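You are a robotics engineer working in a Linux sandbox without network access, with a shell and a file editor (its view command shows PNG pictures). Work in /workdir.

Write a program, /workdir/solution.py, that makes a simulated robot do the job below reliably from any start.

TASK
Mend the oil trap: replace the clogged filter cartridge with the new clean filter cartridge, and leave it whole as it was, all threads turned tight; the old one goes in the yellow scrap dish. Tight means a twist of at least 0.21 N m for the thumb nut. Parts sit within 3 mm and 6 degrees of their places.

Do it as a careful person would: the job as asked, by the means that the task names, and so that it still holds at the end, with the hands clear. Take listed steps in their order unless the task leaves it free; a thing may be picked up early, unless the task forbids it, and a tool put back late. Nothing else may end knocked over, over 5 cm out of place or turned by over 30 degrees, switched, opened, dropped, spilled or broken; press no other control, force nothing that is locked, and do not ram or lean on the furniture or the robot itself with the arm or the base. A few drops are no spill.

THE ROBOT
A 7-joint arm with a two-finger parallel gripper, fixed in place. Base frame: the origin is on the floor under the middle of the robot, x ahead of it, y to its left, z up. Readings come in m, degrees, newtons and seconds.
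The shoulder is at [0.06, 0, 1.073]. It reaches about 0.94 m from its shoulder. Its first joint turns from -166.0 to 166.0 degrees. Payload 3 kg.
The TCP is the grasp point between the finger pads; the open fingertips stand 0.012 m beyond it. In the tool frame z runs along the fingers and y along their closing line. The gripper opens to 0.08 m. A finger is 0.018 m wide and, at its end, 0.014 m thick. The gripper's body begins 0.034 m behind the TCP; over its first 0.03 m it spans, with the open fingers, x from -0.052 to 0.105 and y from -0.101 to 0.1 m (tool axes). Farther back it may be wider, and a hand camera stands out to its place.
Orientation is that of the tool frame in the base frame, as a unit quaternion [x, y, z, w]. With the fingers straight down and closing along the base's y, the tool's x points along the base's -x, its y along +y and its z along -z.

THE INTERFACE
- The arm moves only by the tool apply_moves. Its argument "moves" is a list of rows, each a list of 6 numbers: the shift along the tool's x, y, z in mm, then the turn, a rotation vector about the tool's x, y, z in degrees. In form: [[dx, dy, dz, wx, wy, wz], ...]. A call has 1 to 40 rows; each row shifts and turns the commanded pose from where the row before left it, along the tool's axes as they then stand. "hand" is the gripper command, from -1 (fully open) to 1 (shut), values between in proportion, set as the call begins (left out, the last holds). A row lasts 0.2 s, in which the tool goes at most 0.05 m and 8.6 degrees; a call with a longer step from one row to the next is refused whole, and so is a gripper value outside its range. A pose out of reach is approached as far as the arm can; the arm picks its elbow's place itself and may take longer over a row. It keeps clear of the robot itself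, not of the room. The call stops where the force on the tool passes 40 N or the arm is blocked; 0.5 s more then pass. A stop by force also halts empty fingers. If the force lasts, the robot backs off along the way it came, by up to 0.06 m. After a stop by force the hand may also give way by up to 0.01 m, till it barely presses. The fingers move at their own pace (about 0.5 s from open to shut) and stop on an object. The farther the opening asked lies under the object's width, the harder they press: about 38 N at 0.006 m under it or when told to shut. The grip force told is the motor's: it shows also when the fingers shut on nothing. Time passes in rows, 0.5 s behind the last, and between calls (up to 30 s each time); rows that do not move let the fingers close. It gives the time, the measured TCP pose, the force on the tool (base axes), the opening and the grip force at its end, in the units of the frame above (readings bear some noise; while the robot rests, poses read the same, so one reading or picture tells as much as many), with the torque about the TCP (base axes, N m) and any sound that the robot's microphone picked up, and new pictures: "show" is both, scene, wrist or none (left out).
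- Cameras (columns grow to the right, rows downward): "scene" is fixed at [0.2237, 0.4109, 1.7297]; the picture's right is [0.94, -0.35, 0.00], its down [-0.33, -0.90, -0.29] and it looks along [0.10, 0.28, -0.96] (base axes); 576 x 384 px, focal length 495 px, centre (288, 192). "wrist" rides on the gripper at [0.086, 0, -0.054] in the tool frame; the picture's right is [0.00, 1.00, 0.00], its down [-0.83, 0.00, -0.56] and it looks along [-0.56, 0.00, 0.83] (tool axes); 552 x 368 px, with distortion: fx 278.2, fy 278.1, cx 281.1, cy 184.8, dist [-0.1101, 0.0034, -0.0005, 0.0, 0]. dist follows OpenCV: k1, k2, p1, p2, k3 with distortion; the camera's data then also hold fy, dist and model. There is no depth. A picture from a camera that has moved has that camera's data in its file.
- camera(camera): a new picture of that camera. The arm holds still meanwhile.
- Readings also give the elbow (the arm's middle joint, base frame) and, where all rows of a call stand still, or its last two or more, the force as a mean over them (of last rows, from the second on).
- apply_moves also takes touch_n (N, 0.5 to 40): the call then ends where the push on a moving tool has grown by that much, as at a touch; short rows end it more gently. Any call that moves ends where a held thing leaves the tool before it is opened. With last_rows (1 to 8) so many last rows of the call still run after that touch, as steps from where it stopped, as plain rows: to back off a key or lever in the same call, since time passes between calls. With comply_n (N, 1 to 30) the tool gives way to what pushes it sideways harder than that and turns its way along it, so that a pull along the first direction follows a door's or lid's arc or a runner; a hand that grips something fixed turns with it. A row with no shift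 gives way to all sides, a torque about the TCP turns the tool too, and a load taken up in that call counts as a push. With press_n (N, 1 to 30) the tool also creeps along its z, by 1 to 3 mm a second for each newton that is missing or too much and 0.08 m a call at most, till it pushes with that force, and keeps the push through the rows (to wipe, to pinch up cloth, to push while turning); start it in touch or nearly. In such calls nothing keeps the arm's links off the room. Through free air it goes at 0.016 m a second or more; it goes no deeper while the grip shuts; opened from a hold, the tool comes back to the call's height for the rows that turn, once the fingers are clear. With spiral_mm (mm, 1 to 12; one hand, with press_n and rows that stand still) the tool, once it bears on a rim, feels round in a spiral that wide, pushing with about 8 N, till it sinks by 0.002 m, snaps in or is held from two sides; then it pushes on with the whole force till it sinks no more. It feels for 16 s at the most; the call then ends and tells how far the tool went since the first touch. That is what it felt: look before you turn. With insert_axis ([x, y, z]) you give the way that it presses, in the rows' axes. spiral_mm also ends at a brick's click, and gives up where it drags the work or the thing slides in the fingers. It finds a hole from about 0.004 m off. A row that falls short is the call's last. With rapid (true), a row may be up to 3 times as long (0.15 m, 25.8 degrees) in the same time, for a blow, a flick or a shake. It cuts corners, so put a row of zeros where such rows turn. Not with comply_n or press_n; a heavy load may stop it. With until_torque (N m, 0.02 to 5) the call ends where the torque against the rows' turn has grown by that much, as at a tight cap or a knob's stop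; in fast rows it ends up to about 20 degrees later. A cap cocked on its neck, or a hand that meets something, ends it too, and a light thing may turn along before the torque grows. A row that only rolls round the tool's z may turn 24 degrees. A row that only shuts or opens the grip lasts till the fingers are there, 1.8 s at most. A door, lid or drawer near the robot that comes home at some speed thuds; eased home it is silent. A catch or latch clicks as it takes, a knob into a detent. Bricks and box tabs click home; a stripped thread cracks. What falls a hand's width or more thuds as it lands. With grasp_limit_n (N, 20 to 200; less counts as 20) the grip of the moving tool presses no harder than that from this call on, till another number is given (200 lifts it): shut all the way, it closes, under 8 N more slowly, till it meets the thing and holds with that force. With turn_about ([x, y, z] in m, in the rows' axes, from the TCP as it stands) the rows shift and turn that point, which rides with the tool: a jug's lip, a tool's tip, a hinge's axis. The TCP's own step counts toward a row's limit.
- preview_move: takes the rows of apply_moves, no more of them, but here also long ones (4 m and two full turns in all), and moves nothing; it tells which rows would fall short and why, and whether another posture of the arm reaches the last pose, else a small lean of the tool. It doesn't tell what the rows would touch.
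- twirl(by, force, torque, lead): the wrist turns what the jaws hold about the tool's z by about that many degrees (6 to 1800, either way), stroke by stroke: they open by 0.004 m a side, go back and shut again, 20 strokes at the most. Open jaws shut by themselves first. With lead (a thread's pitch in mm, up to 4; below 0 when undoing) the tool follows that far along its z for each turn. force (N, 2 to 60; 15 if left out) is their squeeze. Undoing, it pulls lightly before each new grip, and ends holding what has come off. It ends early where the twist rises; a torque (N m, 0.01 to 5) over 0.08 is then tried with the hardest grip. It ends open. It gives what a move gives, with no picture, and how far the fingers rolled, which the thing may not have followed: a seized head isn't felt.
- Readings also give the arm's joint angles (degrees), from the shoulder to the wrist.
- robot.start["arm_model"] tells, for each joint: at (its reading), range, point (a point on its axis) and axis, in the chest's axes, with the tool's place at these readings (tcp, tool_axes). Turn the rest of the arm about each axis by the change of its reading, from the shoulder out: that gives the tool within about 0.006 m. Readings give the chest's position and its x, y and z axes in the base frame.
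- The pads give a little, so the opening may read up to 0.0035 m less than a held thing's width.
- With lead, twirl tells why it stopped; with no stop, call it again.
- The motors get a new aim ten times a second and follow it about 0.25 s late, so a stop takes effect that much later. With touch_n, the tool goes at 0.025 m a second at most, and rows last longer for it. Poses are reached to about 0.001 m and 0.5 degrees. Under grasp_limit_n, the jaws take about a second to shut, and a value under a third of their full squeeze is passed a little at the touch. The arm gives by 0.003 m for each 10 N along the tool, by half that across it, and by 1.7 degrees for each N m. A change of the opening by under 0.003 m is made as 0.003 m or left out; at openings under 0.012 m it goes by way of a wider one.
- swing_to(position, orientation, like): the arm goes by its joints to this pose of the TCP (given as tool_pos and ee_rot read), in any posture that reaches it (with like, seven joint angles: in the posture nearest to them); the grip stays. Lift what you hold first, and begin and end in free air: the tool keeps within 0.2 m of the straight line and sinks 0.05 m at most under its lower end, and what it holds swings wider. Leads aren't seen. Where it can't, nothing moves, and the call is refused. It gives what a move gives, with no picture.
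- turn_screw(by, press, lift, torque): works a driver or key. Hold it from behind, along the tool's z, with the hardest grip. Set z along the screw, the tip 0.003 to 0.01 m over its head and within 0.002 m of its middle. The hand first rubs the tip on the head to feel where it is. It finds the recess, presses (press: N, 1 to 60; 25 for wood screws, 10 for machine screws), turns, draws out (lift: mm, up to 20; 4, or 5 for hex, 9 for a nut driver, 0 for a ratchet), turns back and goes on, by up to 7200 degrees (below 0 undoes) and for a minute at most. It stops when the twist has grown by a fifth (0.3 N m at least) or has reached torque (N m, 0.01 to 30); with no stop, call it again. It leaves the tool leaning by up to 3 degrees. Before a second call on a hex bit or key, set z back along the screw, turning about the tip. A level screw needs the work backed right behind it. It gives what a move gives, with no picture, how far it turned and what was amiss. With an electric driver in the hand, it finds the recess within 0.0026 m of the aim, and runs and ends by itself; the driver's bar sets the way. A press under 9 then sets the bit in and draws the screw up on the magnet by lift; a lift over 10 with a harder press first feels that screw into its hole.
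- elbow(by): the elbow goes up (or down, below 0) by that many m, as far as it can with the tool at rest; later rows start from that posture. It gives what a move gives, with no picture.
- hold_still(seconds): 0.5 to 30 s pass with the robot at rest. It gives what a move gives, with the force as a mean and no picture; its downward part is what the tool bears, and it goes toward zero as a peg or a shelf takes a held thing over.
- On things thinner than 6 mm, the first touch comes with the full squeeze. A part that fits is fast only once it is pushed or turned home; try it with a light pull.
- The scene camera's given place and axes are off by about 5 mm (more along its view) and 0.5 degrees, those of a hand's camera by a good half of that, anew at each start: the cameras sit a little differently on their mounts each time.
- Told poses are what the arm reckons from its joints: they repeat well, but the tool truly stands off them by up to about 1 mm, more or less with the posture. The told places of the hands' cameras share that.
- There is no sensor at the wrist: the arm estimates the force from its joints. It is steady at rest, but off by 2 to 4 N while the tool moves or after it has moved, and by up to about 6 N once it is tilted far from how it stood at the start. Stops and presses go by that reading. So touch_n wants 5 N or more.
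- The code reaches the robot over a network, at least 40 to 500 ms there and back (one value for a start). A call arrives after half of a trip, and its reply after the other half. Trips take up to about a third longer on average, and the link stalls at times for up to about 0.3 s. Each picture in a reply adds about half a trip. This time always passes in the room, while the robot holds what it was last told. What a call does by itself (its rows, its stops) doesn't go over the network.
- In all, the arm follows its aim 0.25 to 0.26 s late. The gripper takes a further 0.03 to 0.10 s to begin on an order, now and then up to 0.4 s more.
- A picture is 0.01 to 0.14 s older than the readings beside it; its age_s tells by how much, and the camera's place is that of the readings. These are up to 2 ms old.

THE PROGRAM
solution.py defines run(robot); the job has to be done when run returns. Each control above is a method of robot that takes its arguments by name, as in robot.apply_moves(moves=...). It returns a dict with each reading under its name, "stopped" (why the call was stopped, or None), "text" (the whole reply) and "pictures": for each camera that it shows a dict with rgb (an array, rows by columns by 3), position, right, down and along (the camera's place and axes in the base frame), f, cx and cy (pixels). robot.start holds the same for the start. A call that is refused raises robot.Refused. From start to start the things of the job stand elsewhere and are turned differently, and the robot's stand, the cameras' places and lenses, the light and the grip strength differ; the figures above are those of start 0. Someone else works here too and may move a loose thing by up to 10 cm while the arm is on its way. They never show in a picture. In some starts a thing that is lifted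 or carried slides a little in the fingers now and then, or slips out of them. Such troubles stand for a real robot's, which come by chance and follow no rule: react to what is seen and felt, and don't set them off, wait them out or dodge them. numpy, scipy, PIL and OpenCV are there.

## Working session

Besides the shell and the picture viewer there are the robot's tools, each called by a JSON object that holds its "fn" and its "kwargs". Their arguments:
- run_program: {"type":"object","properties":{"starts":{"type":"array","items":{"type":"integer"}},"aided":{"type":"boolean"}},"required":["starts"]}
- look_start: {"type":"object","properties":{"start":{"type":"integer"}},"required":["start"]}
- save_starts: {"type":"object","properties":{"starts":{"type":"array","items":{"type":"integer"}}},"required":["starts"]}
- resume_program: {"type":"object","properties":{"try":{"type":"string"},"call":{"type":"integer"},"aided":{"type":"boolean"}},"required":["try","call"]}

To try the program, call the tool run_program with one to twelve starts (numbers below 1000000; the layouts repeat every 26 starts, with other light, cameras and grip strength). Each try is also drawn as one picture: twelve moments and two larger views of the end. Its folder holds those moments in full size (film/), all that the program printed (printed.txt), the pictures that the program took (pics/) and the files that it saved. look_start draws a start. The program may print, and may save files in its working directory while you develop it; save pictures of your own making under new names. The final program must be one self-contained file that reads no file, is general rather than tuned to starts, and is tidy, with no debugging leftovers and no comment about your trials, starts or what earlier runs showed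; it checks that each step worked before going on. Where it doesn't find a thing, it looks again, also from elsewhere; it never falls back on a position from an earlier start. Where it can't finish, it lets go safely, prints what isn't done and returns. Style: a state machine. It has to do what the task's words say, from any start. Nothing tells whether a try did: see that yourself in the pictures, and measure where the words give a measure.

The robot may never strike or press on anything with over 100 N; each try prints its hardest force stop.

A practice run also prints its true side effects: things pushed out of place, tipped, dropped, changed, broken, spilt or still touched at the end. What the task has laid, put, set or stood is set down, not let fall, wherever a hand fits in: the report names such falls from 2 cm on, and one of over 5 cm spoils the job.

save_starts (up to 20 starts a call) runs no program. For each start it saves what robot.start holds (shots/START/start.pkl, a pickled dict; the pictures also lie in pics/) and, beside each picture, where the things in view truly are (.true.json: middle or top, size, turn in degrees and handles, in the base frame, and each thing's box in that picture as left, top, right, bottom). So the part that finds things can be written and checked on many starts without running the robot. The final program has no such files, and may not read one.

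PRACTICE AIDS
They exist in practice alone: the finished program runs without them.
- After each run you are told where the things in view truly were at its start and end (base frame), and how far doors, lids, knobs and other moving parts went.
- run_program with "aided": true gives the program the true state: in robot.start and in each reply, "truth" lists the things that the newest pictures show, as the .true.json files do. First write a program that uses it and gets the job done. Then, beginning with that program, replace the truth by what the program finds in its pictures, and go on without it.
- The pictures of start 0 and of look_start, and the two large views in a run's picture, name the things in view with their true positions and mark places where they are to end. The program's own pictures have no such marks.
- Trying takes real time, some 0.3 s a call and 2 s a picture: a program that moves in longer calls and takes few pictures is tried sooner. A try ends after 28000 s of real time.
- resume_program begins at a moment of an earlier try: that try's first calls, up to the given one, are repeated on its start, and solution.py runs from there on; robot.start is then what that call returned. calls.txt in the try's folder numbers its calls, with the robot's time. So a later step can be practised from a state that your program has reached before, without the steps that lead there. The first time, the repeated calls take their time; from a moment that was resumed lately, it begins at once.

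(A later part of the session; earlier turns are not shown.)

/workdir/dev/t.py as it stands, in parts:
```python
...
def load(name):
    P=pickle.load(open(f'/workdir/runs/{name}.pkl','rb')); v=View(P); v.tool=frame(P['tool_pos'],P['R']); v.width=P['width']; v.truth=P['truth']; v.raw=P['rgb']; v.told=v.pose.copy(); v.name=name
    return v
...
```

```bash
cd /workdir; cat src/a_geom.py src/b_parts.py src/c_view.py
```

```text
from functools import cached_property

import cv2
import numpy as np
from scipy.spatial.transform import Rotation


# ------------------------------------------------------------------ geometry

UP = np.array([0.0, 0.0, 1.0])


def turn(axis, degrees):
    return Rotation.from_euler(axis, degrees, degrees=True).as_matrix()


def frame(position=(0, 0, 0), axes=np.eye(3)):
    pose = np.eye(4)
    pose[:3, :3], pose[:3, 3] = axes, position
    return pose


def upright(x, y, z, yaw=0.0):
    return frame((x, y, z), turn("z", yaw))


def nudge(step):
    """The pose of a shift (m) and a rotation vector (degrees)."""
    return frame(step[:3], Rotation.from_rotvec(step[3:], degrees=True).as_matrix())


def inverse(pose):
    return frame(-pose[:3, :3].T @ pose[:3, 3], pose[:3, :3].T)


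def carry(pose, points):
    return np.asarray(points) @ pose[:3, :3].T + pose[:3, 3]


def length(vectors):
    return np.linalg.norm(vectors, axis=-1)


def bearing(vector):
    return np.degrees(np.arctan2(vector[1], vector[0]))


def wrap(degrees, period=360.0):
    return (degrees + period / 2) % period - period / 2


def lean(pose):
    """Degrees between a pose's z axis and the vertical."""
    return np.degrees(np.arccos(np.clip(pose[2, 2], -1, 1)))


class Solid:
    """A prism along z over a rounded rectangle: a box, a cylinder or a tray."""

    def __init__(self, foot, top, half=(0, 0), radius=0.0, at=(0, 0)):
        self.foot, self.top, self.radius = foot, top, radius
        self.half, self.at = np.array(half, float), np.array(at, float)

    def beside(self, points):
        out = np.abs(points[..., :2] - self.at) - self.half
        return length(np.maximum(out, 0)) + np.minimum(out.max(-1), 0) - self.radius

    def distance(self, points):
        return np.maximum(self.beside(points), np.maximum(self.foot - points[..., 2], points[..., 2] - self.top))

    def rim(self, z, spacing):
        """Line pieces (middle, direction) round the prism at a height."""
        middles, ways = [], []
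        for quarter in range(4):
            spin = turn("z", 90 * quarter)[:2, :2]
            across, along = np.roll(self.half, quarter)
            for share in shares(2 * along, spacing):
                middles.append(spin @ (across + self.radius, along * (2 * share - 1)))
                ways.append(spin[:, 1])
            for share in shares(self.radius * np.pi / 2, spacing):
                out = turn("z", 90 * share)[:2, :2]
                middles.append(spin @ ((across, along) + self.radius * out[:, 0]))
                ways.append(spin @ out[:, 1])
        return np.insert(np.array(middles) + self.at, 2, z, 1), np.insert(np.array(ways), 2, 0, 1)

    def flanks(self, eye, spacing):
        """Line pieces of the two sides that bound a cylinder as seen from the eye."""
        sight = eye[:2] - self.at
        swing = np.degrees(np.arccos(min(1.0, self.radius / length(sight))))
        middles = [(*(self.at + self.radius * turn("z", bearing(sight) + side * swing)[:2, 0]),
                    self.foot + share * (self.top - self.foot))
                   for side in (-1, 1) for share in shares(self.top - self.foot, spacing)]
        return np.array(middles), np.tile(UP, (len(middles), 1))


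def shares(span, spacing):
    count = int(np.ceil(span / spacing))
    return (np.arange(count) + 0.5) / max(count, 1)


def segment(start, end, spacing):
    start, end = np.array(start), np.array(end)
    middles = start + np.outer(shares(length(end - start), spacing), end - start)
    return middles, np.tile((end - start) / length(end - start), (len(middles), 1))


class Shape:
    """The solids that a thing fills, and the edges and the colour by which a camera knows it."""

    def __init__(self, solids, lines=(), flanks=(), spots=(), paint=None, glass=False):
        self.solids, self.lines, self.flanks = solids, list(lines), flanks
        self.spots, self.paint, self.glass = np.array(spots), paint, glass
        self.height = max(solid.top for solid in solids)
        self.span = max(length(np.abs(solid.at) + solid.half) + solid.radius for solid in solids)

    def distance(self, points):
        return np.min([solid.distance(points) for solid in self.solids], axis=0)

    def hides(self, points, eye, margin=-0.0002):
        """Whether the shape lies between the points and the eye (all in its own frame)."""
        far = length(eye - points)
        steps = np.arange(0.001, min(0.16, far.min(initial=1.0) - 0.01), 0.002)
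        path = points[:, None] + steps[:, None] * ((eye - points) / far[:, None])[:, None]
        return (self.distance(path) < margin).any(1)

    def edges(self, eye):
        """The edge pieces that show from the eye; of glass only the outer contour."""
        pieces = self.lines + [solid.flanks(eye, 0.002) for solid in self.flanks]
        points, ways = (np.vstack(column) for column in zip(*pieces))
        keep = ~self.hides(points, eye)
        if self.glass:
            keep &= ~self.hides(points, 2 * points - eye)
        return points[keep], ways[keep]


# ----------------------------------------------------------------- the things
# Each thing's frame stands in the middle of its foot; lengths are in metres.

def ramp(value, low, high):
    return np.clip((value - low) / (high - low), 0, 1)


def tones(rgb):
    """Brightness, blueness and greenness of colours."""
    red, green, blue = np.moveaxis(np.log(rgb + 6.0), -1, 0)
    return rgb[..., 1], blue - red, green - (red + blue) / 2


def slate(light, blue, green):
    return ramp(blue, -0.12, -0.02) * ramp(blue, 0.75, 0.6) * ramp(light, 165, 145) * ramp(light, 40, 55) \
        * ramp(np.abs(green), 0.12, 0.08)


def cobalt(light, blue, green):
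    return ramp(blue, 0.1, 0.55) * ramp(light, 35, 50)


def yellow(light, blue, green):
    return ramp(green, 0.13, 0.22) * ramp(blue, -0.3, -0.5)


def pale(light, blue, green):
    return ramp(light, 85, 130) * ramp(blue, -0.5, -0.35) * ramp(np.abs(green), 0.12, 0.07)


def charcoal(light, blue, green):
    return ramp(light, 150, 120) * ramp(blue, 0.2, 0.05) * ramp(blue, -0.55, -0.4) * ramp(np.abs(green), 0.14, 0.08)


def tan(light, blue, green):
    return ramp(blue, -0.25, -0.45) * ramp(green, 0.2, 0.13)


def ring(radius, z, spacing=0.002, at=(0, 0)):
    return Solid(z, z, radius=radius, at=at).rim(z, spacing)


def patch(half_x, half_y, z, count=(4, 3)):
    return [(x, y, z) for x in np.linspace(-half_x, half_x, count[0]) for y in np.linspace(-half_y, half_y, count[1])]


BOARD_TOP = 0.728
BOARD_THICKNESS = 0.008
STUD_SPACING = 0.056
STUD_TOP = 0.117
BLOCK_TOP = 0.0344
RECESS_FLOOR = 0.027
BAR_SEAT = 0.093
NUT_SEAT = 0.105
DISH_FLOOR = 0.004
THREAD_PITCH = 0.00125


def board_shape():
    slab = Solid(-BOARD_THICKNESS, 0, (0.25, 0.155))
    return Shape([slab], [slab.rim(0, 0.01)], spots=patch(0.235, 0.14, 0, (9, 6)), paint=slate)


def base_shape():
    block = Solid(0, BLOCK_TOP, (0.078, 0.046))
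    barbs = Solid(0.01, 0.026, (0.101, 0.007))
    studs = [Solid(BLOCK_TOP, STUD_TOP, radius=0.004, at=(side * STUD_SPACING, 0)) for side in (-1, 1)]
    return Shape([block, barbs, *studs], [block.rim(BLOCK_TOP, 0.003)], spots=patch(0.06, 0.037, BLOCK_TOP, (4, 2)),
                 paint=pale)


def bar_shape():
    bar = Solid(0, 0.012, (0.071, 0.013))
    holes = [ring(0.0055, 0.012, 0.0015, (side * STUD_SPACING, 0)) for side in (-1, 1)]
    return Shape([bar], [bar.rim(0.012, 0.002), bar.rim(0, 0.003), *holes], spots=patch(0.035, 0.007, 0.012, (5, 2)),
                 paint=cobalt)


def nut_shape():
    head, hub = Solid(0.005, 0.015, radius=0.0141), Solid(0, 0.005, radius=0.008)
    return Shape([head, hub], [head.rim(0.015, 0.0015), head.rim(0.005, 0.002), ring(0.0043, 0.015, 0.001)], [head],
                 ring(0.009, 0.015, 0.008)[0], charcoal)


def cartridge_shape(paint):
    caps = [Solid(0, 0.0035, radius=0.019), Solid(0.0465, 0.05, radius=0.019)]
    pleats = Solid(0.0035, 0.0465, radius=0.018)
    lines = [ring(0.019, z) for z in (0, 0.05)] + [ring(0.0072, z) for z in (0, 0.05)]
    return Shape([*caps, pleats], lines, [pleats], ring(0.013, 0.05, 0.01)[0], paint)


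def bowl_shape():
    glass = Solid(0, 0.0655, radius=0.029)
    return Shape([glass], [glass.rim(0, 0.002), glass.rim(0.0655, 0.002)], [glass], glass=True)


def dish_shape():
    tray = Solid(0, 0.024, (0.032, 0.047), 0.018)
    return Shape([tray], [tray.rim(0.024, 0.004)], spots=patch(0.025, 0.04, 0.016), paint=yellow)


def finger_shape(opening):
    """The two fingers in the tool's frame, with the edges that the hand's camera sees of them."""
    solids, lines = [], []
    for side in (-1, 1):
        def at(x, out, z):
            return x, side * (opening / 2 + out), z

        for foot, top, near, far in ((-0.005, 0.0095, 0, 0.0135), (-0.012, -0.005, 0.009, 0.0195),
                                     (-0.019, -0.012, 0.012, 0.024), (-0.034, -0.019, 0.004, 0.027)):
            solids.append(Solid(foot, top, (0.0088, (far - near) / 2), at=at(0, (near + far) / 2, 0)[:2]))
        for start, end in FINGER_EDGES:
            lines.append(segment(at(*start), at(*end), 0.001))
    return Shape(solids, lines)


FINGER_EDGES = [((0.009, 0.001, 0.0095), (0.009, 0.013, 0.0095)),
                ((0.009, 0.009, 0.0085), (0.009, 0.009, -0.004)),
                ((0.009, 0.0137, 0.0085), (0.009, 0.0137, -0.004)),
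                ((0.007, 0.0083, -0.005), (-0.008, 0.0083, -0.005)),
                ((-0.009, 0.001, -0.005), (-0.009, 0.0075, -0.005)),
                ((0.009, 0.0165, -0.007), (0.009, 0.026, -0.021))]
BOARD, BASE, BAR, NUT, BOWL, DISH = board_shape(), base_shape(), bar_shape(), nut_shape(), bowl_shape(), dish_shape()
CLEAN, CLOGGED = cartridge_shape(pale), cartridge_shape(tan)


# -------------------------------------------------------------------- seeing

EDGE_CONTRAST = 6.0  # grey levels across 2 px at which an edge counts half


class View:
    """A picture with its camera's place and lens."""

    def __init__(self, picture):
        self.rgb = cv2.GaussianBlur(picture["rgb"].astype(np.float32), (0, 0), 0.7)
        self.pose = frame(picture["position"], np.column_stack([picture[k] for k in ("right", "down", "along")]))
        self.focal = np.array([picture["f"], picture.get("fy", picture["f"])])
        self.centre = np.array([picture["cx"], picture["cy"]])
        self.dist = np.array(picture.get("dist", np.zeros(5)))

    def pixels(self, points):
        """Where points given in the camera's own frame show; far outside if they cannot."""
        depth = np.maximum(points[..., 2], 1e-4)
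        x, y = points[..., 0] / depth, points[..., 1] / depth
        k1, k2, p1, p2, k3 = self.dist
        r2 = x * x + y * y
        gain = np.where(r2 < 2.4, 1 + r2 * (k1 + r2 * (k2 + r2 * k3)), 9.0)
        bent = (x * gain + 2 * p1 * x * y + p2 * (r2 + 2 * x * x), y * gain + p1 * (r2 + 2 * y * y) + 2 * p2 * x * y)
        return np.stack(bent, -1) * self.focal + self.centre

    def project(self, points):
        return self.pixels(carry(inverse(self.pose), points))

    def covers(self, pixels, margin=2):
        rows, columns = self.rgb.shape[:2]
        return ((pixels >= margin) & (pixels <= (columns - 1 - margin, rows - 1 - margin))).all(-1)

    def sample(self, pixels, image=None):
        """The picture (or an image like it) at a table of pixels; 0 outside."""
        where = np.clip(pixels, -9, 9999).astype(np.float32)
        blocks = [cv2.remap(self.rgb if image is None else image, where[first:first + 30000], None, cv2.INTER_LINEAR)
                  for first in range(0, len(where), 30000)]
        return np.concatenate(blocks)

    @cached_property
    def grain(self):
        """The direction of the edges at each pixel, as a doubled angle of length up to 1."""
        dx, dy = (cv2.Sobel(self.rgb, cv2.CV_32F, *order, scale=0.25) for order in ((1, 0), (0, 1)))
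        xx, yy, xy = (dx * dx).sum(2), (dy * dy).sum(2), (dx * dy).sum(2)
        grain = np.dstack([xx - yy, 2 * xy]) / (xx + yy + 2 * EDGE_CONTRAST ** 2)[..., None]
        return cv2.GaussianBlur(grain, (0, 0), 1.2)

    def likeness(self, points, ways):
        """For each row of edge pieces (in the camera's frame), how well the picture shows them."""
        pixels = self.pixels(points)
        along = self.pixels(points + 1e-4 * ways) - pixels
        dx, dy = along[..., 0], along[..., 1]
        grain = self.sample(pixels, self.grain)
        return ((grain[..., 0] * (dy * dy - dx * dx) - grain[..., 1] * 2 * dx * dy) / (dx * dx + dy * dy + 1e-12)).mean(1)


class Sighting:
    """One thing in one picture; placed(x) is its pose in the camera's frame for the unknowns x."""

    def __init__(self, view, shape, placed, blockers=()):
        self.view, self.shape, self.placed, self.blockers = view, shape, placed, blockers

    def outline(self, x):
        """The edge points in plain view, with their pixels and the normals there."""
        pose = self.placed(x)
        points, ways = self.shape.edges(inverse(pose)[:3, 3])
        pixels = self.view.pixels(carry(pose, points))
        along = self.view.pixels(carry(pose, points + 1e-4 * ways)) - pixels
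        keep = self.view.covers(pixels, 4)
        for shape, place in self.blockers:
            into = inverse(place)
            keep &= ~shape.hides(carry(into @ pose, points), into[:3, 3], 0.0008)
        normals = along[:, ::-1] * (1, -1) / (length(along)[:, None] + 1e-9)
        return points[keep], pixels[keep], normals[keep]

    def contrast(self, pixels, normals, offsets):
        """How fast the colour changes across the outline, at these offsets (px) from it."""
        across = np.r_[offsets[0] - 1, offsets[0] - 0.5, offsets, offsets[-1] + 0.5, offsets[-1] + 1]
        line = pixels[:, None] + across[:, None] * normals[:, None]
        sideways = (normals[:, ::-1] * (1, -1))[:, None]
        colours = sum(self.view.sample(line + shift * sideways) for shift in (-1.5, 0, 1.5)) / 3
        return length(colours[:, 4:] - colours[:, :-4])

    def measure(self, x, reach):
        """Pairs the outline with the likeliest picture edge within reach (px)."""
        self.points, pixels, self.normals = self.outline(x)
        self.found, self.trust = pixels, np.zeros(len(pixels))
        if not len(pixels):
            return
        offsets = np.arange(-reach - 0.5, reach + 0.6, 0.5)
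        change = self.contrast(pixels, self.normals, offsets)
        before, here, after = change[:, :-2], change[:, 1:-1], change[:, 2:]
        merit = (here >= before) * (here > after) * here ** 2 / (here ** 2 + EDGE_CONTRAST ** 2)
        best = np.arange(len(pixels)), np.argmax(merit * np.exp(-(offsets[1:-1] / reach) ** 2), 1)
        bend = np.minimum(before[best] - 2 * here[best] + after[best], -1e-6)
        offset = offsets[1:-1][best[1]] + np.clip(0.25 * (before[best] - after[best]) / bend, -0.25, 0.25)
        self.found, self.trust = pixels + offset[:, None] * self.normals, merit[best]

    def misfit(self, x):
        return ((self.view.pixels(carry(self.placed(x), self.points)) - self.found) * self.normals).sum(1)

    def support(self, x):
        """The share of the visible outline that has a picture edge on it."""
        return float(np.sum(self.trust * (np.abs(self.misfit(x)) < 1.5)) / max(len(self.trust), 20))


def fit(sightings, spread, reaches=(6, 4, 2, 2), start=None):
    """The unknowns that lay the outlines on the picture edges; spread is how far each may be from 0."""
    spread = np.array(spread, float)
    x = np.zeros(len(spread)) if start is None else np.array(start, float)

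    def misfits(at):
        return np.concatenate([sighting.misfit(at) for sighting in sightings])

    for reach in reaches:
        for sighting in sightings:
            sighting.measure(x, reach)
        trust = np.concatenate([sighting.trust for sighting in sightings])
        misfit = misfits(x)
        slopes = np.column_stack([(misfits(x + step) - misfit) * 100 for step in np.diag(spread / 100)])
        change = np.zeros(len(x))
        for _ in range(8):
            weight = trust / (1 + ((misfit + slopes @ change) / (0.4 * reach)) ** 2) ** 2
            change = -np.linalg.solve(slopes.T @ (slopes * weight[:, None]) + np.eye(len(x)),
                                      slopes.T @ (weight * misfit) + x / spread)
        x = x + change * spread
    return x
```

```bash
cd /workdir; cat dev/t.py; cat /tmp/e6.py; cat dev/lib.py
```

```text
import sys,pickle,glob,time,json; sys.path.insert(0,'/workdir')
import numpy as np
np.set_printoptions(precision=4,suppress=True,linewidth=170)
def build():
    src=''.join(open(f).read() for f in sorted(glob.glob('/workdir/src/*.py')))
    open('/workdir/core.py','w').write(src)
build()
from core import *
def load(name):
    P=pickle.load(open(f'/workdir/runs/{name}.pkl','rb')); v=View(P); v.tool=frame(P['tool_pos'],P['R']); v.width=P['width']; v.truth=P['truth']; v.raw=P['rgb']; v.told=v.pose.copy(); v.name=name
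    return v
def truth(v,name): return [t for t in v.truth if t['name']==name]
def draw(sightings,x,scale=3,crop=None,im=None):
    v=sightings[0].view
    if im is None: im=cv2.resize(v.raw[:,:,::-1].copy(),None,fx=scale,fy=scale,interpolation=cv2.INTER_CUBIC)
    for s in sightings:
        m=s.misfit(x); px=s.view.pixels(carry(s.placed(x),s.points))
        for p,e,t in zip(px,m,s.trust):
            cv2.circle(im,tuple(int(round(c*16)) for c in (p+0.5)*scale-0.5),20,(0,255,0) if abs(e)<0.7 and t>0.4 else (0,255,255) if abs(e)<1.5 and t>0.2 else (0,0,255),-1,cv2.LINE_AA,4)
    if crop: im=im[int(crop[1]*scale):int(crop[3]*scale),int(crop[0]*scale):int(crop[2]*scale)]
    return im
def sheet(ims,cols,out='/tmp/a.png'):
    H=max(i.shape[0] for i in ims);W=max(i.shape[1] for i in ims)
    ims=[np.pad(i,((0,H-i.shape[0]),(0,W-i.shape[1]),(0,0))) for i in ims]
    while len(ims)%cols: ims.append(ims[0]*0)
    cv2.imwrite(out,np.vstack([np.hstack(ims[i:i+cols]) for i in range(0,len(ims),cols)]))
def back(v,px,pose,axis,val):
    "pixel -> point on plane coordinate[axis]=val, in the frame in which the camera has `pose`"
    K=np.array([[v.focal[0],0,v.centre[0]],[0,v.focal[1],v.centre[1]],[0,0,1]])
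    u=cv2.undistortPointsIter(np.array(px,float).reshape(-1,1,2),K,v.dist,None,None,(3,50,1e-9)).reshape(-1,2)
    d=np.c_[u,np.ones(len(u))]@pose[:3,:3].T; o=pose[:3,3]
    return o+d*((val-o[axis])/d[:,axis])[:,None]
MT=frame((0.0858,-0.0003,-0.0538),np.array([[0,-0.8269,-0.5623],[1,0,0],[0,-0.5623,0.8269]]))
import sys; sys.path.insert(0,'/workdir/dev')
from t import *
res={}
def fshape(w):
    f=finger_shape(w); f.edges=lambda eye,f=f:tuple(np.vstack(c) for c in zip(*f.lines)); return f
for run in ['018_start%d'%s for s in (0,1,4,8,11,17,21,22,26,43)]+['010_start3']:
    V=[load(f'{run}/{n}') for n in (('cal0','cal1','cal2','cal3') if run[2]=='8' else ('whole_0','whole_70','whole_-70'))]
    t=truth(V[0],'oil trap base')[0]; T=upright(*t['centre'][:2],0.728,t['yaw'])
    # coarse on fingers
    v=V[0]; P,W=fshape(v.width).edges(None); I=inverse(MT); P=carry(I,P); W=W@I[:3,:3].T
    g=np.arange(-0.008,0.0081,0.0007); sh=np.stack(np.meshgrid(g,g,g*1.3),-1).reshape(-1,3)
    sc=sum(u.likeness(P[None]-sh[:,None],W[None]) for u in V[:3]); x0=sh[sc.argmax()]
    F=[Sighting(v,fshape(v.width),lambda x:inverse(MT@nudge(x[:6]))) for v in V]
    xf=fit(F,[.003]*3+[.3]*3,(4,3,2),np.r_[x0,0,0,0])
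    S=[]
    for v in V[:3]:
        C=lambda x,v=v: inverse(v.tool@MT@nudge(x[:6]))
        bl=[(BOWL,C(xf)@T@frame((0,0,0.027))),(finger_shape(v.width),inverse(MT@nudge(xf))),(BAR,C(xf)@T@frame((0,0,0.093)))]+[(NUT,C(xf)@T@frame((s*0.056,0,0.105))) for s in (-1,1)]
        S.append(Sighting(v,BASE,lambda x,C=C:C(x)@T@upright(x[6],x[7],x[9],x[8]),bl))
    sp=[.003]*3+[.3]*3+[.002,.002,1,.002]
    xb=fit(S,sp[:-1]+[1e-5],(6,4,3,2,2),np.r_[xf,0,0,0,0])
    for f in F: f.measure(xb,4)
    for f in F:
        n0=0
        m=f.misfit(xb)
        allp,allw=f.shape.edges(None)
        for k,(pts,ws) in enumerate(f.shape.lines):
            idx=[i for i,p in enumerate(f.points) if (abs(pts-p).sum(1)<1e-9).any() and f.trust[i]>0.6]
            if len(idx)>3: res.setdefault((k%6,),[]).append(np.median(m[idx])*(1 if k<6 else -1))
    xj=fit(S+F,sp,(3,2,2),xb)
    print(run,'coarse',(x0*1e3).round(1),'fing',(xf[:3]*1e3).round(1),xf[3:].round(2),'blk',(xb[:3]*1e3).round(1),xb[3:6].round(2),'joint',(xj[:3]*1e3).round(1),xj[3:6].round(2),(xj[[6,7,9]]*1e3).round(1),np.round([s.support(xj) for s in S+F],2))
    if run=='018_start11': sheet([draw([F[i]],xj,4,(60,230,500,368)) for i in (0,1,3)],1)
for k,v in res.items(): print(k,np.round(np.median(v),2),np.round(np.std(v),2),len(v))
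import numpy as np, pickle, cv2, time
from scipy.spatial.transform import Rotation as Rot
np.set_printoptions(precision=4, suppress=True, linewidth=160)
UP=np.array([0,0,1.])
def rot(axis,d): return Rot.from_euler(axis,d,degrees=True).as_matrix()
def wrap(a,period=360.): return (a+period/2)%period-period/2
def tool_axes(h,pitch=0.):
    "h: way the camera looks; pitch>0 raises the camera"
    return rot('z',h)@np.diag([-1.,1,-1])@rot('y',pitch)
class Arm:
    def __init__(s,robot):
        s.r=robot; s.last=robot.start; s.note(robot.start); s.sh=np.array([0.06,0,1.073]); s.sync()
    def sync(s): s.c=(s.p,s.h,s.pitch); s.cR=s.R
    def note(s,o):
        if 'tool_pos' in o: s.last=o; open('log.txt','a').write(o['text'].replace('\n',' | ')+'\n')
        if 'truth' in o: s.rawtruth=o['truth']
        return o
    @property
    def p(s): return np.array(s.last['tool_pos'])
    @property
    def R(s): return Rot.from_quat(s.last['ee_rot']).as_matrix()
    def az(s,p): return np.degrees(np.arctan2(p[1]-s.sh[1],p[0]-s.sh[0]))
    @property
    def h(s):
        y=s.R[:,1]; h=np.degrees(np.arctan2(-y[0],y[1]))
        guess=s.az(s.p)-s.last['joint angles'][6]
        return guess+wrap(h-guess)
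    @property
    def pitch(s):
        R=tool_axes(s.h).T@s.R
        return np.degrees(np.arctan2(R[0,2],R[2,2]))
    def rows(s,p,h,pitch,step=0.04,astep=8):
        (p0,h0,t0),R=s.c,s.cR
        n=max(1,int(np.ceil(max(np.linalg.norm(p-p0)/step,np.hypot(h-h0,pitch-t0)/astep))))
        out=[]
        for i in range(1,n+1):
            R1=tool_axes(h0+(h-h0)*i/n,t0+(pitch-t0)*i/n)
            out.append([float(x) for x in (*(R.T@(p-p0)/n*1000),*Rot.from_matrix(R.T@R1).as_rotvec(degrees=True))])
            R=R1
        return out
    def go(s,p,h=None,pitch=0.,step=0.04,astep=7.5,still=0,**kw):
        h=s.c[1] if h is None else h; p=np.array(p,float)
        rows=s.rows(p,h,pitch,step,astep)
        if 'hand' in kw: rows=[[0]*6]+rows
        rows+=[[0]*6]*still
        while rows:
            o=s.note(s.r.apply_moves(moves=rows[:40],**kw)); rows=rows[40:]
            if o['stopped']: break
        s.c=(p,h,pitch); s.cR=tool_axes(h,pitch)
        if o['stopped'] or 'press_n' in kw: s.sync()
        elif 'touch_n' not in kw and np.linalg.norm(s.last['wrist_force'])<3 and np.linalg.norm(s.p-p)>0.0016 and np.linalg.norm(s.p-p)<0.008 and not kw.get('grasp_limit_n'):
            s.c=(s.p,h,pitch); return s.go(p,h,pitch)
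        if not kw and (o['stopped'] or np.linalg.norm(s.p-p)>0.005): raise RuntimeError(o['text'])
        return o
    def up(s,dz,**kw): return s.go(s.c[0]+[0,0,dz],s.c[1],s.c[2],**kw)
    def to_z(s,z,**kw): return s.up(z-s.c[0][2],**kw)
    def err(s,p,h,pitch=0):
        return np.r_[(s.p-p)*1000, Rot.from_matrix(s.R@tool_axes(h,pitch).T).as_rotvec(degrees=True)].round(2)
    def cmd(s,w): return float(np.clip(1-w/0.04,-1,1))
    def hand(s,w,n=1,**kw):
        return s.note(s.r.apply_moves(moves=[[0]*6]*n,hand=s.cmd(w),**kw))
    def pic(s,cam='wrist',name=None):
        o=s.note(s.r.camera(camera=cam)); P=o['pictures'][cam]
        if name: pickle.dump(dict(P,tool_pos=s.p,R=s.R,truth=o.get('truth'),width=s.last['width']),open(name+'.pkl','wb'))
        return P
    def show(s,tag='',q=False):
        o=s.last
        print(tag,'t',o['time_s'],'p',s.p,'h %.1f'%s.h,'F',o['wrist_force'],'M',o['moment'],'w',o['width'],'g',o['grip_force'],o['joint angles'] if q else '',(o['stopped'] or '')[:70])
def things(a,name):
    return [t for t in a.rawtruth if t['name']==name]
def tprint(a,*names):
    for t in a.rawtruth:
        if t['name'] in names: print('   T',t['name'],t.get('centre'),'yaw',t.get('yaw'),'tilt',t.get('tilt'),t.get('foot_top_z'))
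def extra(o):
    std=('time_s','tool_pos','ee_rot','wrist_force','moment','width','grip_force','joint angles','elbow','chest position','chest axes',"joints allow a turn about the tool's z of")
    return [l for l in o['text'].split('\n') if l.split(':')[0] not in std]
```

View /workdir/start0/pics/000_scene.png

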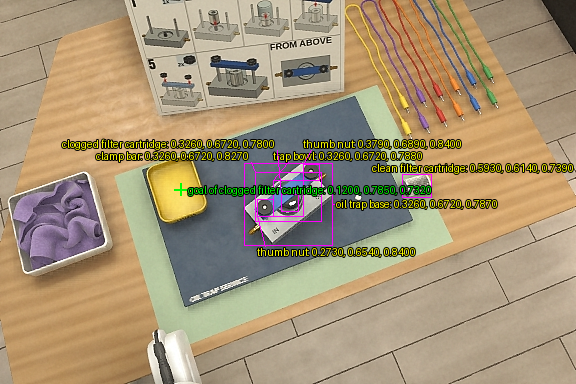

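```bash
cd /workdir; cat dev/pk.py; cat shots/0/pics/*scene*.true.json | head -80; ls runs; ls runs/018_start1
```

```text
import sys,cv2,numpy as np,pickle
# usage: pk.py out cols scale dir names...   (name@x0,y0,x1,y1)
out,cols,sc,d=sys.argv[1],int(sys.argv[2]),float(sys.argv[3]),sys.argv[4]
ims=[]
for f in sys.argv[5:]:
    crop=None
    if '@' in f: f,c=f.split('@'); crop=[int(x) for x in c.split(',')]
    im=pickle.load(open(f'{d}/{f}.pkl','rb'))['rgb'][:,:,::-1].copy()
    if crop: im=im[crop[1]:crop[3],crop[0]:crop[2]]
    im=cv2.resize(im,None,fx=sc,fy=sc,interpolation=cv2.INTER_CUBIC if sc>1 else cv2.INTER_AREA)
    cv2.putText(im,f,(3,12),0,0.45,(0,0,255),1)
    ims.append(im)
H=max(i.shape[0] for i in ims);W=max(i.shape[1] for i in ims)
ims=[np.pad(i,((0,H-i.shape[0]),(0,W-i.shape[1]),(0,0))) for i in ims]
while len(ims)%cols: ims.append(ims[0]*0)
cv2.imwrite(out,np.vstack([np.hstack(ims[i:i+cols]) for i in range(0,len(ims),cols)]))
{"time_s": 0.0, "things": [{"name": "oil trap base", "centre": [0.326, 0.672, 0.787], "size": [0.202, 0.092, 0.117], "yaw": 18.0, "tilt": 0, "foot_top_z": [0.728, 0.845], "box": [244, 163, 332, 245]}, {"name": "clean filter cartridge", "centre": [0.593, 0.614, 0.739], "size": [0.038, 0.038, 0.05], "yaw": 86.0, "tilt": 90, "foot_top_z": [0.712, 0.766], "box": [402, 174, 431, 197]}, {"name": "trap bowl", "centre": [0.326, 0.672, 0.788], "size": [0.058, 0.058, 0.066], "yaw": 18.0, "tilt": 0, "foot_top_z": [0.755, 0.821], "box": [273, 180, 303, 216]}, {"name": "clamp bar", "centre": [0.326, 0.672, 0.827], "size": [0.142, 0.026, 0.012], "yaw": 18.0, "tilt": 0, "foot_top_z": [0.821, 0.833], "box": [255, 172, 321, 221]}, {"name": "thumb nut", "centre": [0.273, 0.654, 0.84], "size": [0.029, 0.029, 0.015], "yaw": 18.0, "tilt": 0, "foot_top_z":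 [0.833, 0.848], "box": [257, 199, 273, 216]}, {"name": "thumb nut", "centre": [0.379, 0.689, 0.84], "size": [0.029, 0.029, 0.015], "yaw": 18.0, "tilt": 0, "foot_top_z": [0.833, 0.848], "box": [303, 164, 319, 180]}, {"name": "clogged filter cartridge", "centre": [0.326, 0.672, 0.78], "size": [0.038, 0.038, 0.05], "yaw": 18.0, "tilt": 0, "foot_top_z": [0.755, 0.805], "box": [281, 194, 298, 211]}, {"name": "yellow scrap dish", "top": [0.12, 0.785, 0.732], "size": [0.09, 0.12], "yaw": 0.0}]}002_start1
005_start3
006_start3
007_start3
008_start3
009_start3
010_start3
011_start3
012_start3
013_start3
014_start3
015_start3
016_start3
017_start3
018_start0
018_start1
018_start11
018_start17
018_start21
018_start22
018_start26
018_start4
018_start43
018_start8
019_start13
019_start3
cal0.pkl
cal1.pkl
cal2.pkl
cal3.pkl
calls.txt
dish.pkl
film
film.png
log.txt
new0.pkl
new1.pkl
new2.pkl
pics
printed.txt
scene.pkl
scene2.pkl
solution.py
survey0.pkl
```

```bash
cd /workdir; python dev/pk.py /tmp/a.png 3 1 runs/018_start1 scene survey0 cal0 cal1 cal2 cal3 new0 new1 dish; cat runs/018_start1/solution.py
```

```text
import sys,time,json,glob; sys.path.insert(0,'/workdir/dev')
from lib import *
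def run(robot):
    a=Arm(robot); a.hand(0.08,n=2); a.sync()
    a.pic('scene','scene')
    T={t['name']:t for t in robot.start['truth']}
    def near(p,z,r=0.785):
        d=np.array(p[:2])-a.sh[:2]; n=np.linalg.norm(d)
        return np.r_[a.sh[:2]+d*min(1,r/n),z]
    c=T['oil trap base']['centre']; az=a.az(c)
    p=near(c,1.0); p0=near(c,1.0,0.6)
    a.go(p0,az); a.pic(name='survey0')
    for k,rel in enumerate((-60,60,180)):
        a.go(near(c,0.9 if k else 0.95),az+rel); a.to_z(0.9); a.pic(name=f'cal{k}')
    a.hand(0.03); a.pic(name='cal3'); a.hand(0.08)
    c=T['clean filter cartridge']['centre']; az=a.az(c)
    a.go(near(c,0.9),az+180); a.pic(name='new0')
    a.go(near(c,0.9),az+60); a.pic(name='new1')
    a.go(near(c,0.9),az); a.pic(name='new2')
    c=T['yellow scrap dish']['top']; az=a.az(c)
    a.go(near(c,0.9),az); a.pic(name='dish')
    a.pic('scene','scene2')
    a.to_z(1.0)
```

View /tmp/a.png

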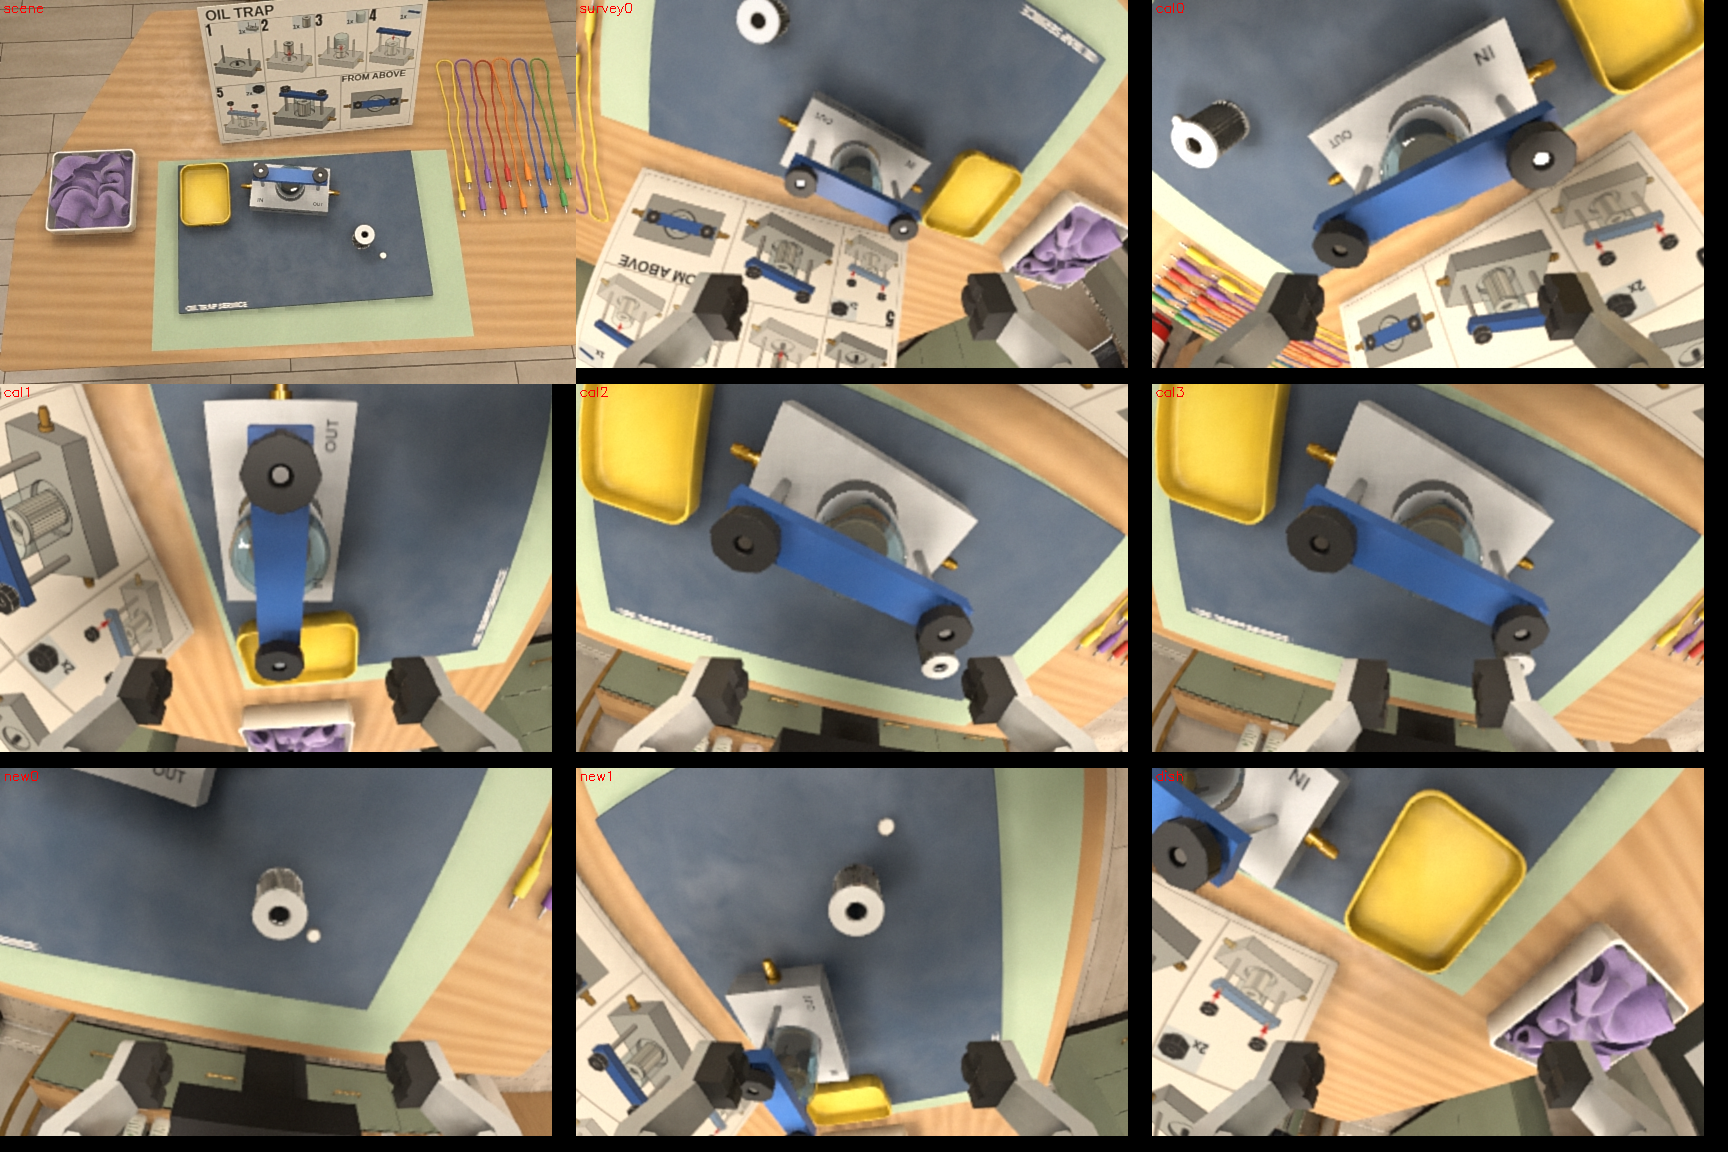

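```bash
cd /workdir; python - <<'E'
import json,glob,numpy as np
for s in range(26):
    T=json.load(open(glob.glob(f'shots/{s}/pics/*scene*.true.json')[0]))['things']
    g=lambda n:[t for t in T if t['name']==n]
    b=g('oil trap base')[0]; c=g('clean filter cartridge')[0]; d=g('yellow scrap dish')[0]
    ra=lambda p:(round(float(np.hypot(p[0]-.06,p[1])),3),round(float(np.degrees(np.arctan2(p[1],p[0]-.06)))))
    print(s,'trap',ra(b['centre']),'yaw-az',round((b['yaw']-ra(b['centre'])[1]+90)%180-90),'nuts',[ra(n['centre'])[0] for n in g('thumb nut')],'cart',ra(c['centre']),'dish',ra(d['top']))
E
```

```text
0 trap (0.723, 68) yaw-az -50 nuts [0.688, 0.759] cart (0.813, 49) dish (0.787, 86)
1 trap (0.681, 23) yaw-az 60 nuts [0.711, 0.654] cart (0.534, 14) dish (0.766, 36)
2 trap (0.688, 68) yaw-az -80 nuts [0.68, 0.7] cart (0.869, 59) dish (0.796, 81)
3 trap (0.601, 68) yaw-az -69 nuts [0.583, 0.623] cart (0.703, 55) dish (0.699, 80)
4 trap (0.803, 69) yaw-az -20 nuts [0.75, 0.856] cart (0.837, 55) dish (0.8, 84)
5 trap (0.796, 55) yaw-az -75 nuts [0.784, 0.812] cart (0.735, 47) dish (0.727, 74)
6 trap (0.749, 58) yaw-az -45 nuts [0.71, 0.789] cart (0.626, 50) dish (0.568, 76)
7 trap (0.723, 65) yaw-az -60 nuts [0.696, 0.752] cart (0.838, 56) dish (0.779, 83)
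8 trap (0.715, 71) yaw-az 59 nuts [0.746, 0.687] cart (0.645, 80) dish (0.748, 87)
9 trap (0.793, 59) yaw-az -68 nuts [0.775, 0.815] cart (0.755, 51) dish (0.677, 73)
10 trap (0.789, 74) yaw-az -43 nuts [0.748, 0.83] cart (0.636, 79) dish (0.761, 91)
11 trap (0.683, 54) yaw-az -75 nuts [0.671, 0.699] cart (0.87, 42) dish (0.716, 73)
12 trap (0.731, 8) yaw-az -50 nuts [0.697, 0.768] cart (0.704, -2) dish (0.612, 28)
13 trap (0.723, 57) yaw-az -64 nuts [0.701, 0.75] cart (0.784, 46) dish (0.722, 75)
14 trap (0.796, 73) yaw-az -48 nuts [0.759, 0.833] cart (0.791, 59) dish (0.785, 89)
15 trap (0.745, 66) yaw-az -80 nuts [0.738, 0.756] cart (0.587, 67) dish (0.692, 82)
16 trap (0.617, 70) yaw-az -64 nuts [0.595, 0.644] cart (0.784, 57) dish (0.739, 85)
17 trap (0.767, 69) yaw-az -42 nuts [0.725, 0.809] cart (0.789, 48) dish (0.727, 83)
18 trap (0.723, 76) yaw-az 75 nuts [0.74, 0.711] cart (0.801, 58) dish (0.846, 89)
19 trap (0.741, 67) yaw-az -30 nuts [0.692, 0.789] cart (0.861, 56) dish (0.805, 83)
20 trap (0.775, 59) yaw-az -45 nuts [0.737, 0.816] cart (0.73, 47) dish (0.622, 74)
21 trap (0.662, 59) yaw-az -45 nuts [0.623, 0.702] cart (0.504, 64) dish (0.464, 79)
22 trap (0.736, 61) yaw-az -66 nuts [0.715, 0.759] cart (0.876, 51) dish (0.806, 70)
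23 trap (0.772, 66) yaw-az -69 nuts [0.753, 0.794] cart (0.697, 53) dish (0.711, 80)
24 trap (0.709, 75) yaw-az 86 nuts [0.716, 0.706] cart (0.751, 60) dish (0.793, 91)
25 trap (0.638, 72) yaw-az -38 nuts [0.595, 0.684] cart (0.722, 54) dish (0.729, 90)
```

```bash
cd /workdir; python dev/pk.py /tmp/a.png 3 1 runs/010_start3 nutheld0 nutpark0 barheld barpark_0 bowlheld bowlpark_0 oldheld dish_0 empty_0; ls runs/010_start3 | tr '\n' ' '
```

```text
bargrip.pkl barheld.pkl barpark_0.pkl bowl_-70.pkl bowl_0.pkl bowl_70.pkl bowlgrip.pkl bowlheld.pkl bowlpark_0.pkl bowlpark_60.pkl calls.txt dish_0.pkl empty_-70.pkl empty_0.pkl empty_70.pkl film film.png nonuts_-70.pkl nonuts_0.pkl nonuts_70.pkl nutheld0.pkl nutheld1.pkl nutpark0.pkl nutpark1.pkl old_-70.pkl old_0.pkl old_70.pkl oldgrip.pkl oldheld.pkl pics printed.txt solution.py whole_-70.pkl whole_0.pkl whole_70.pkl 
```

View /tmp/a.png

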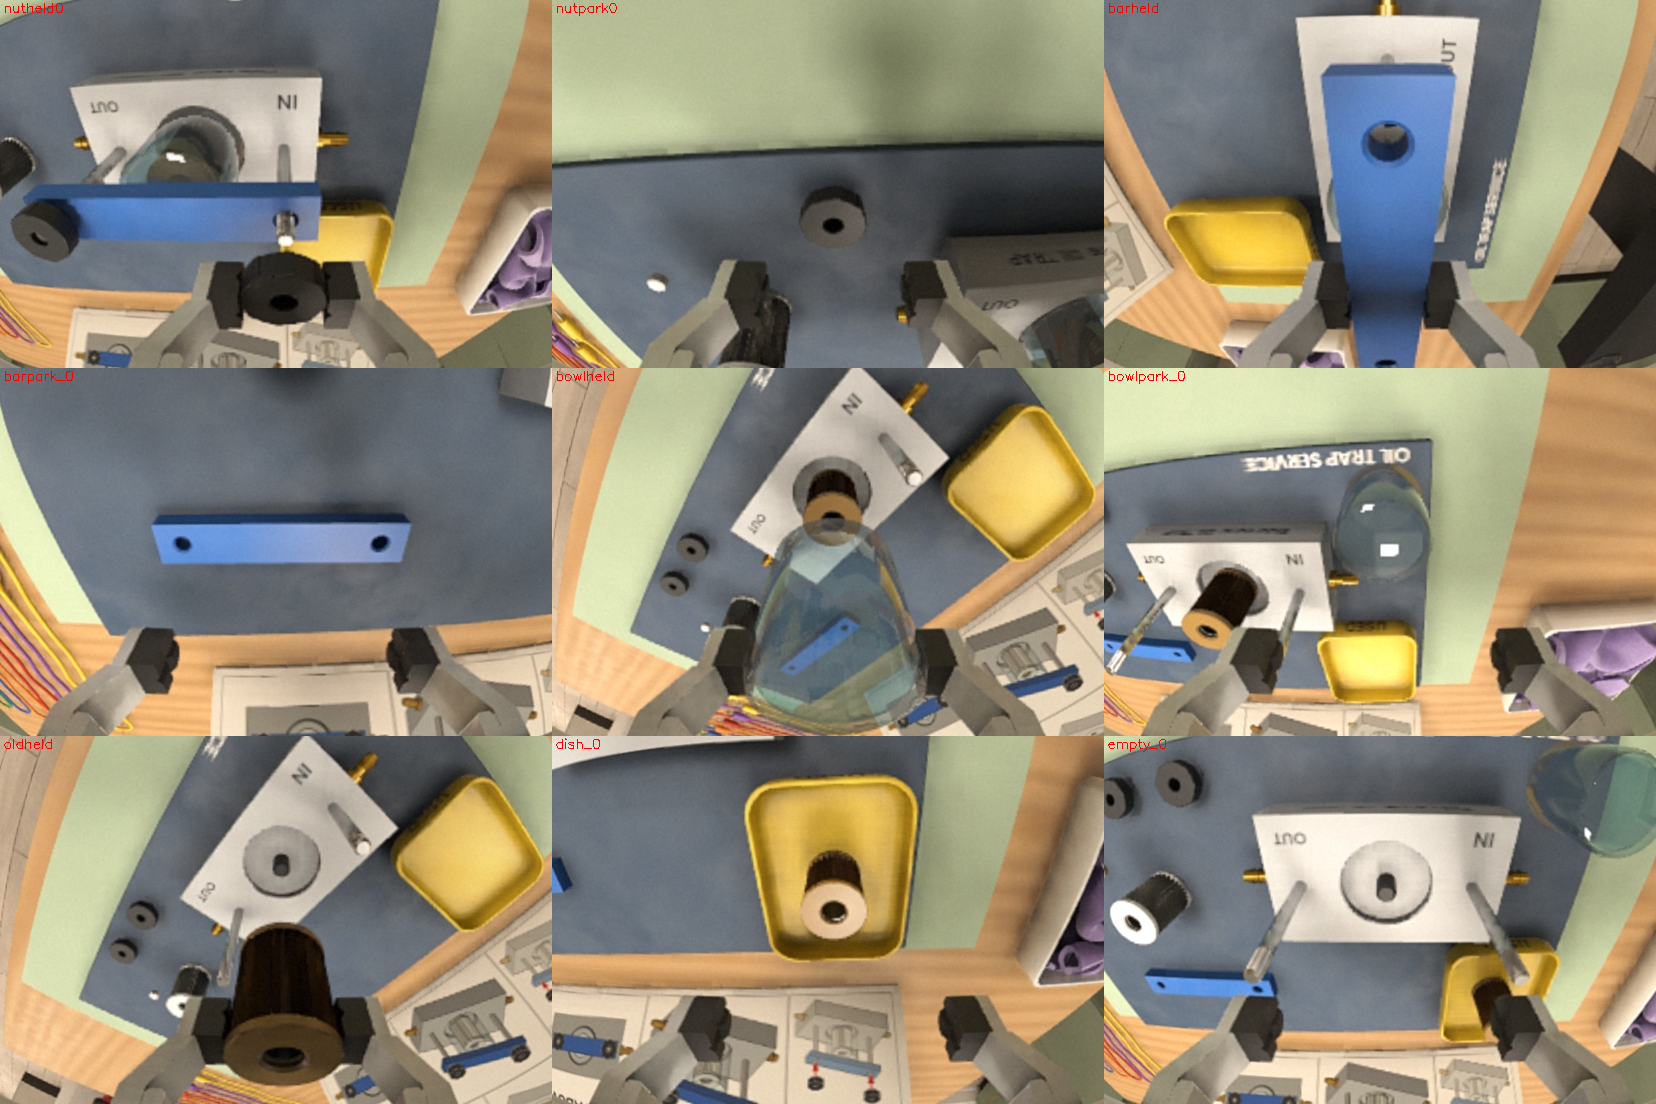

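```bash
cd /workdir; python dev/pk.py /tmp/a.png 3 3 runs/010_start3 nutheld0@190,220,380,368 nutpark0@190,150,380,298 nutheld1@190,220,380,368 bowlpark_0@190,80,380,228 empty_0@380,0,552,148 bowlpark_60@190,80,380,228
```

```text
(no output)
```

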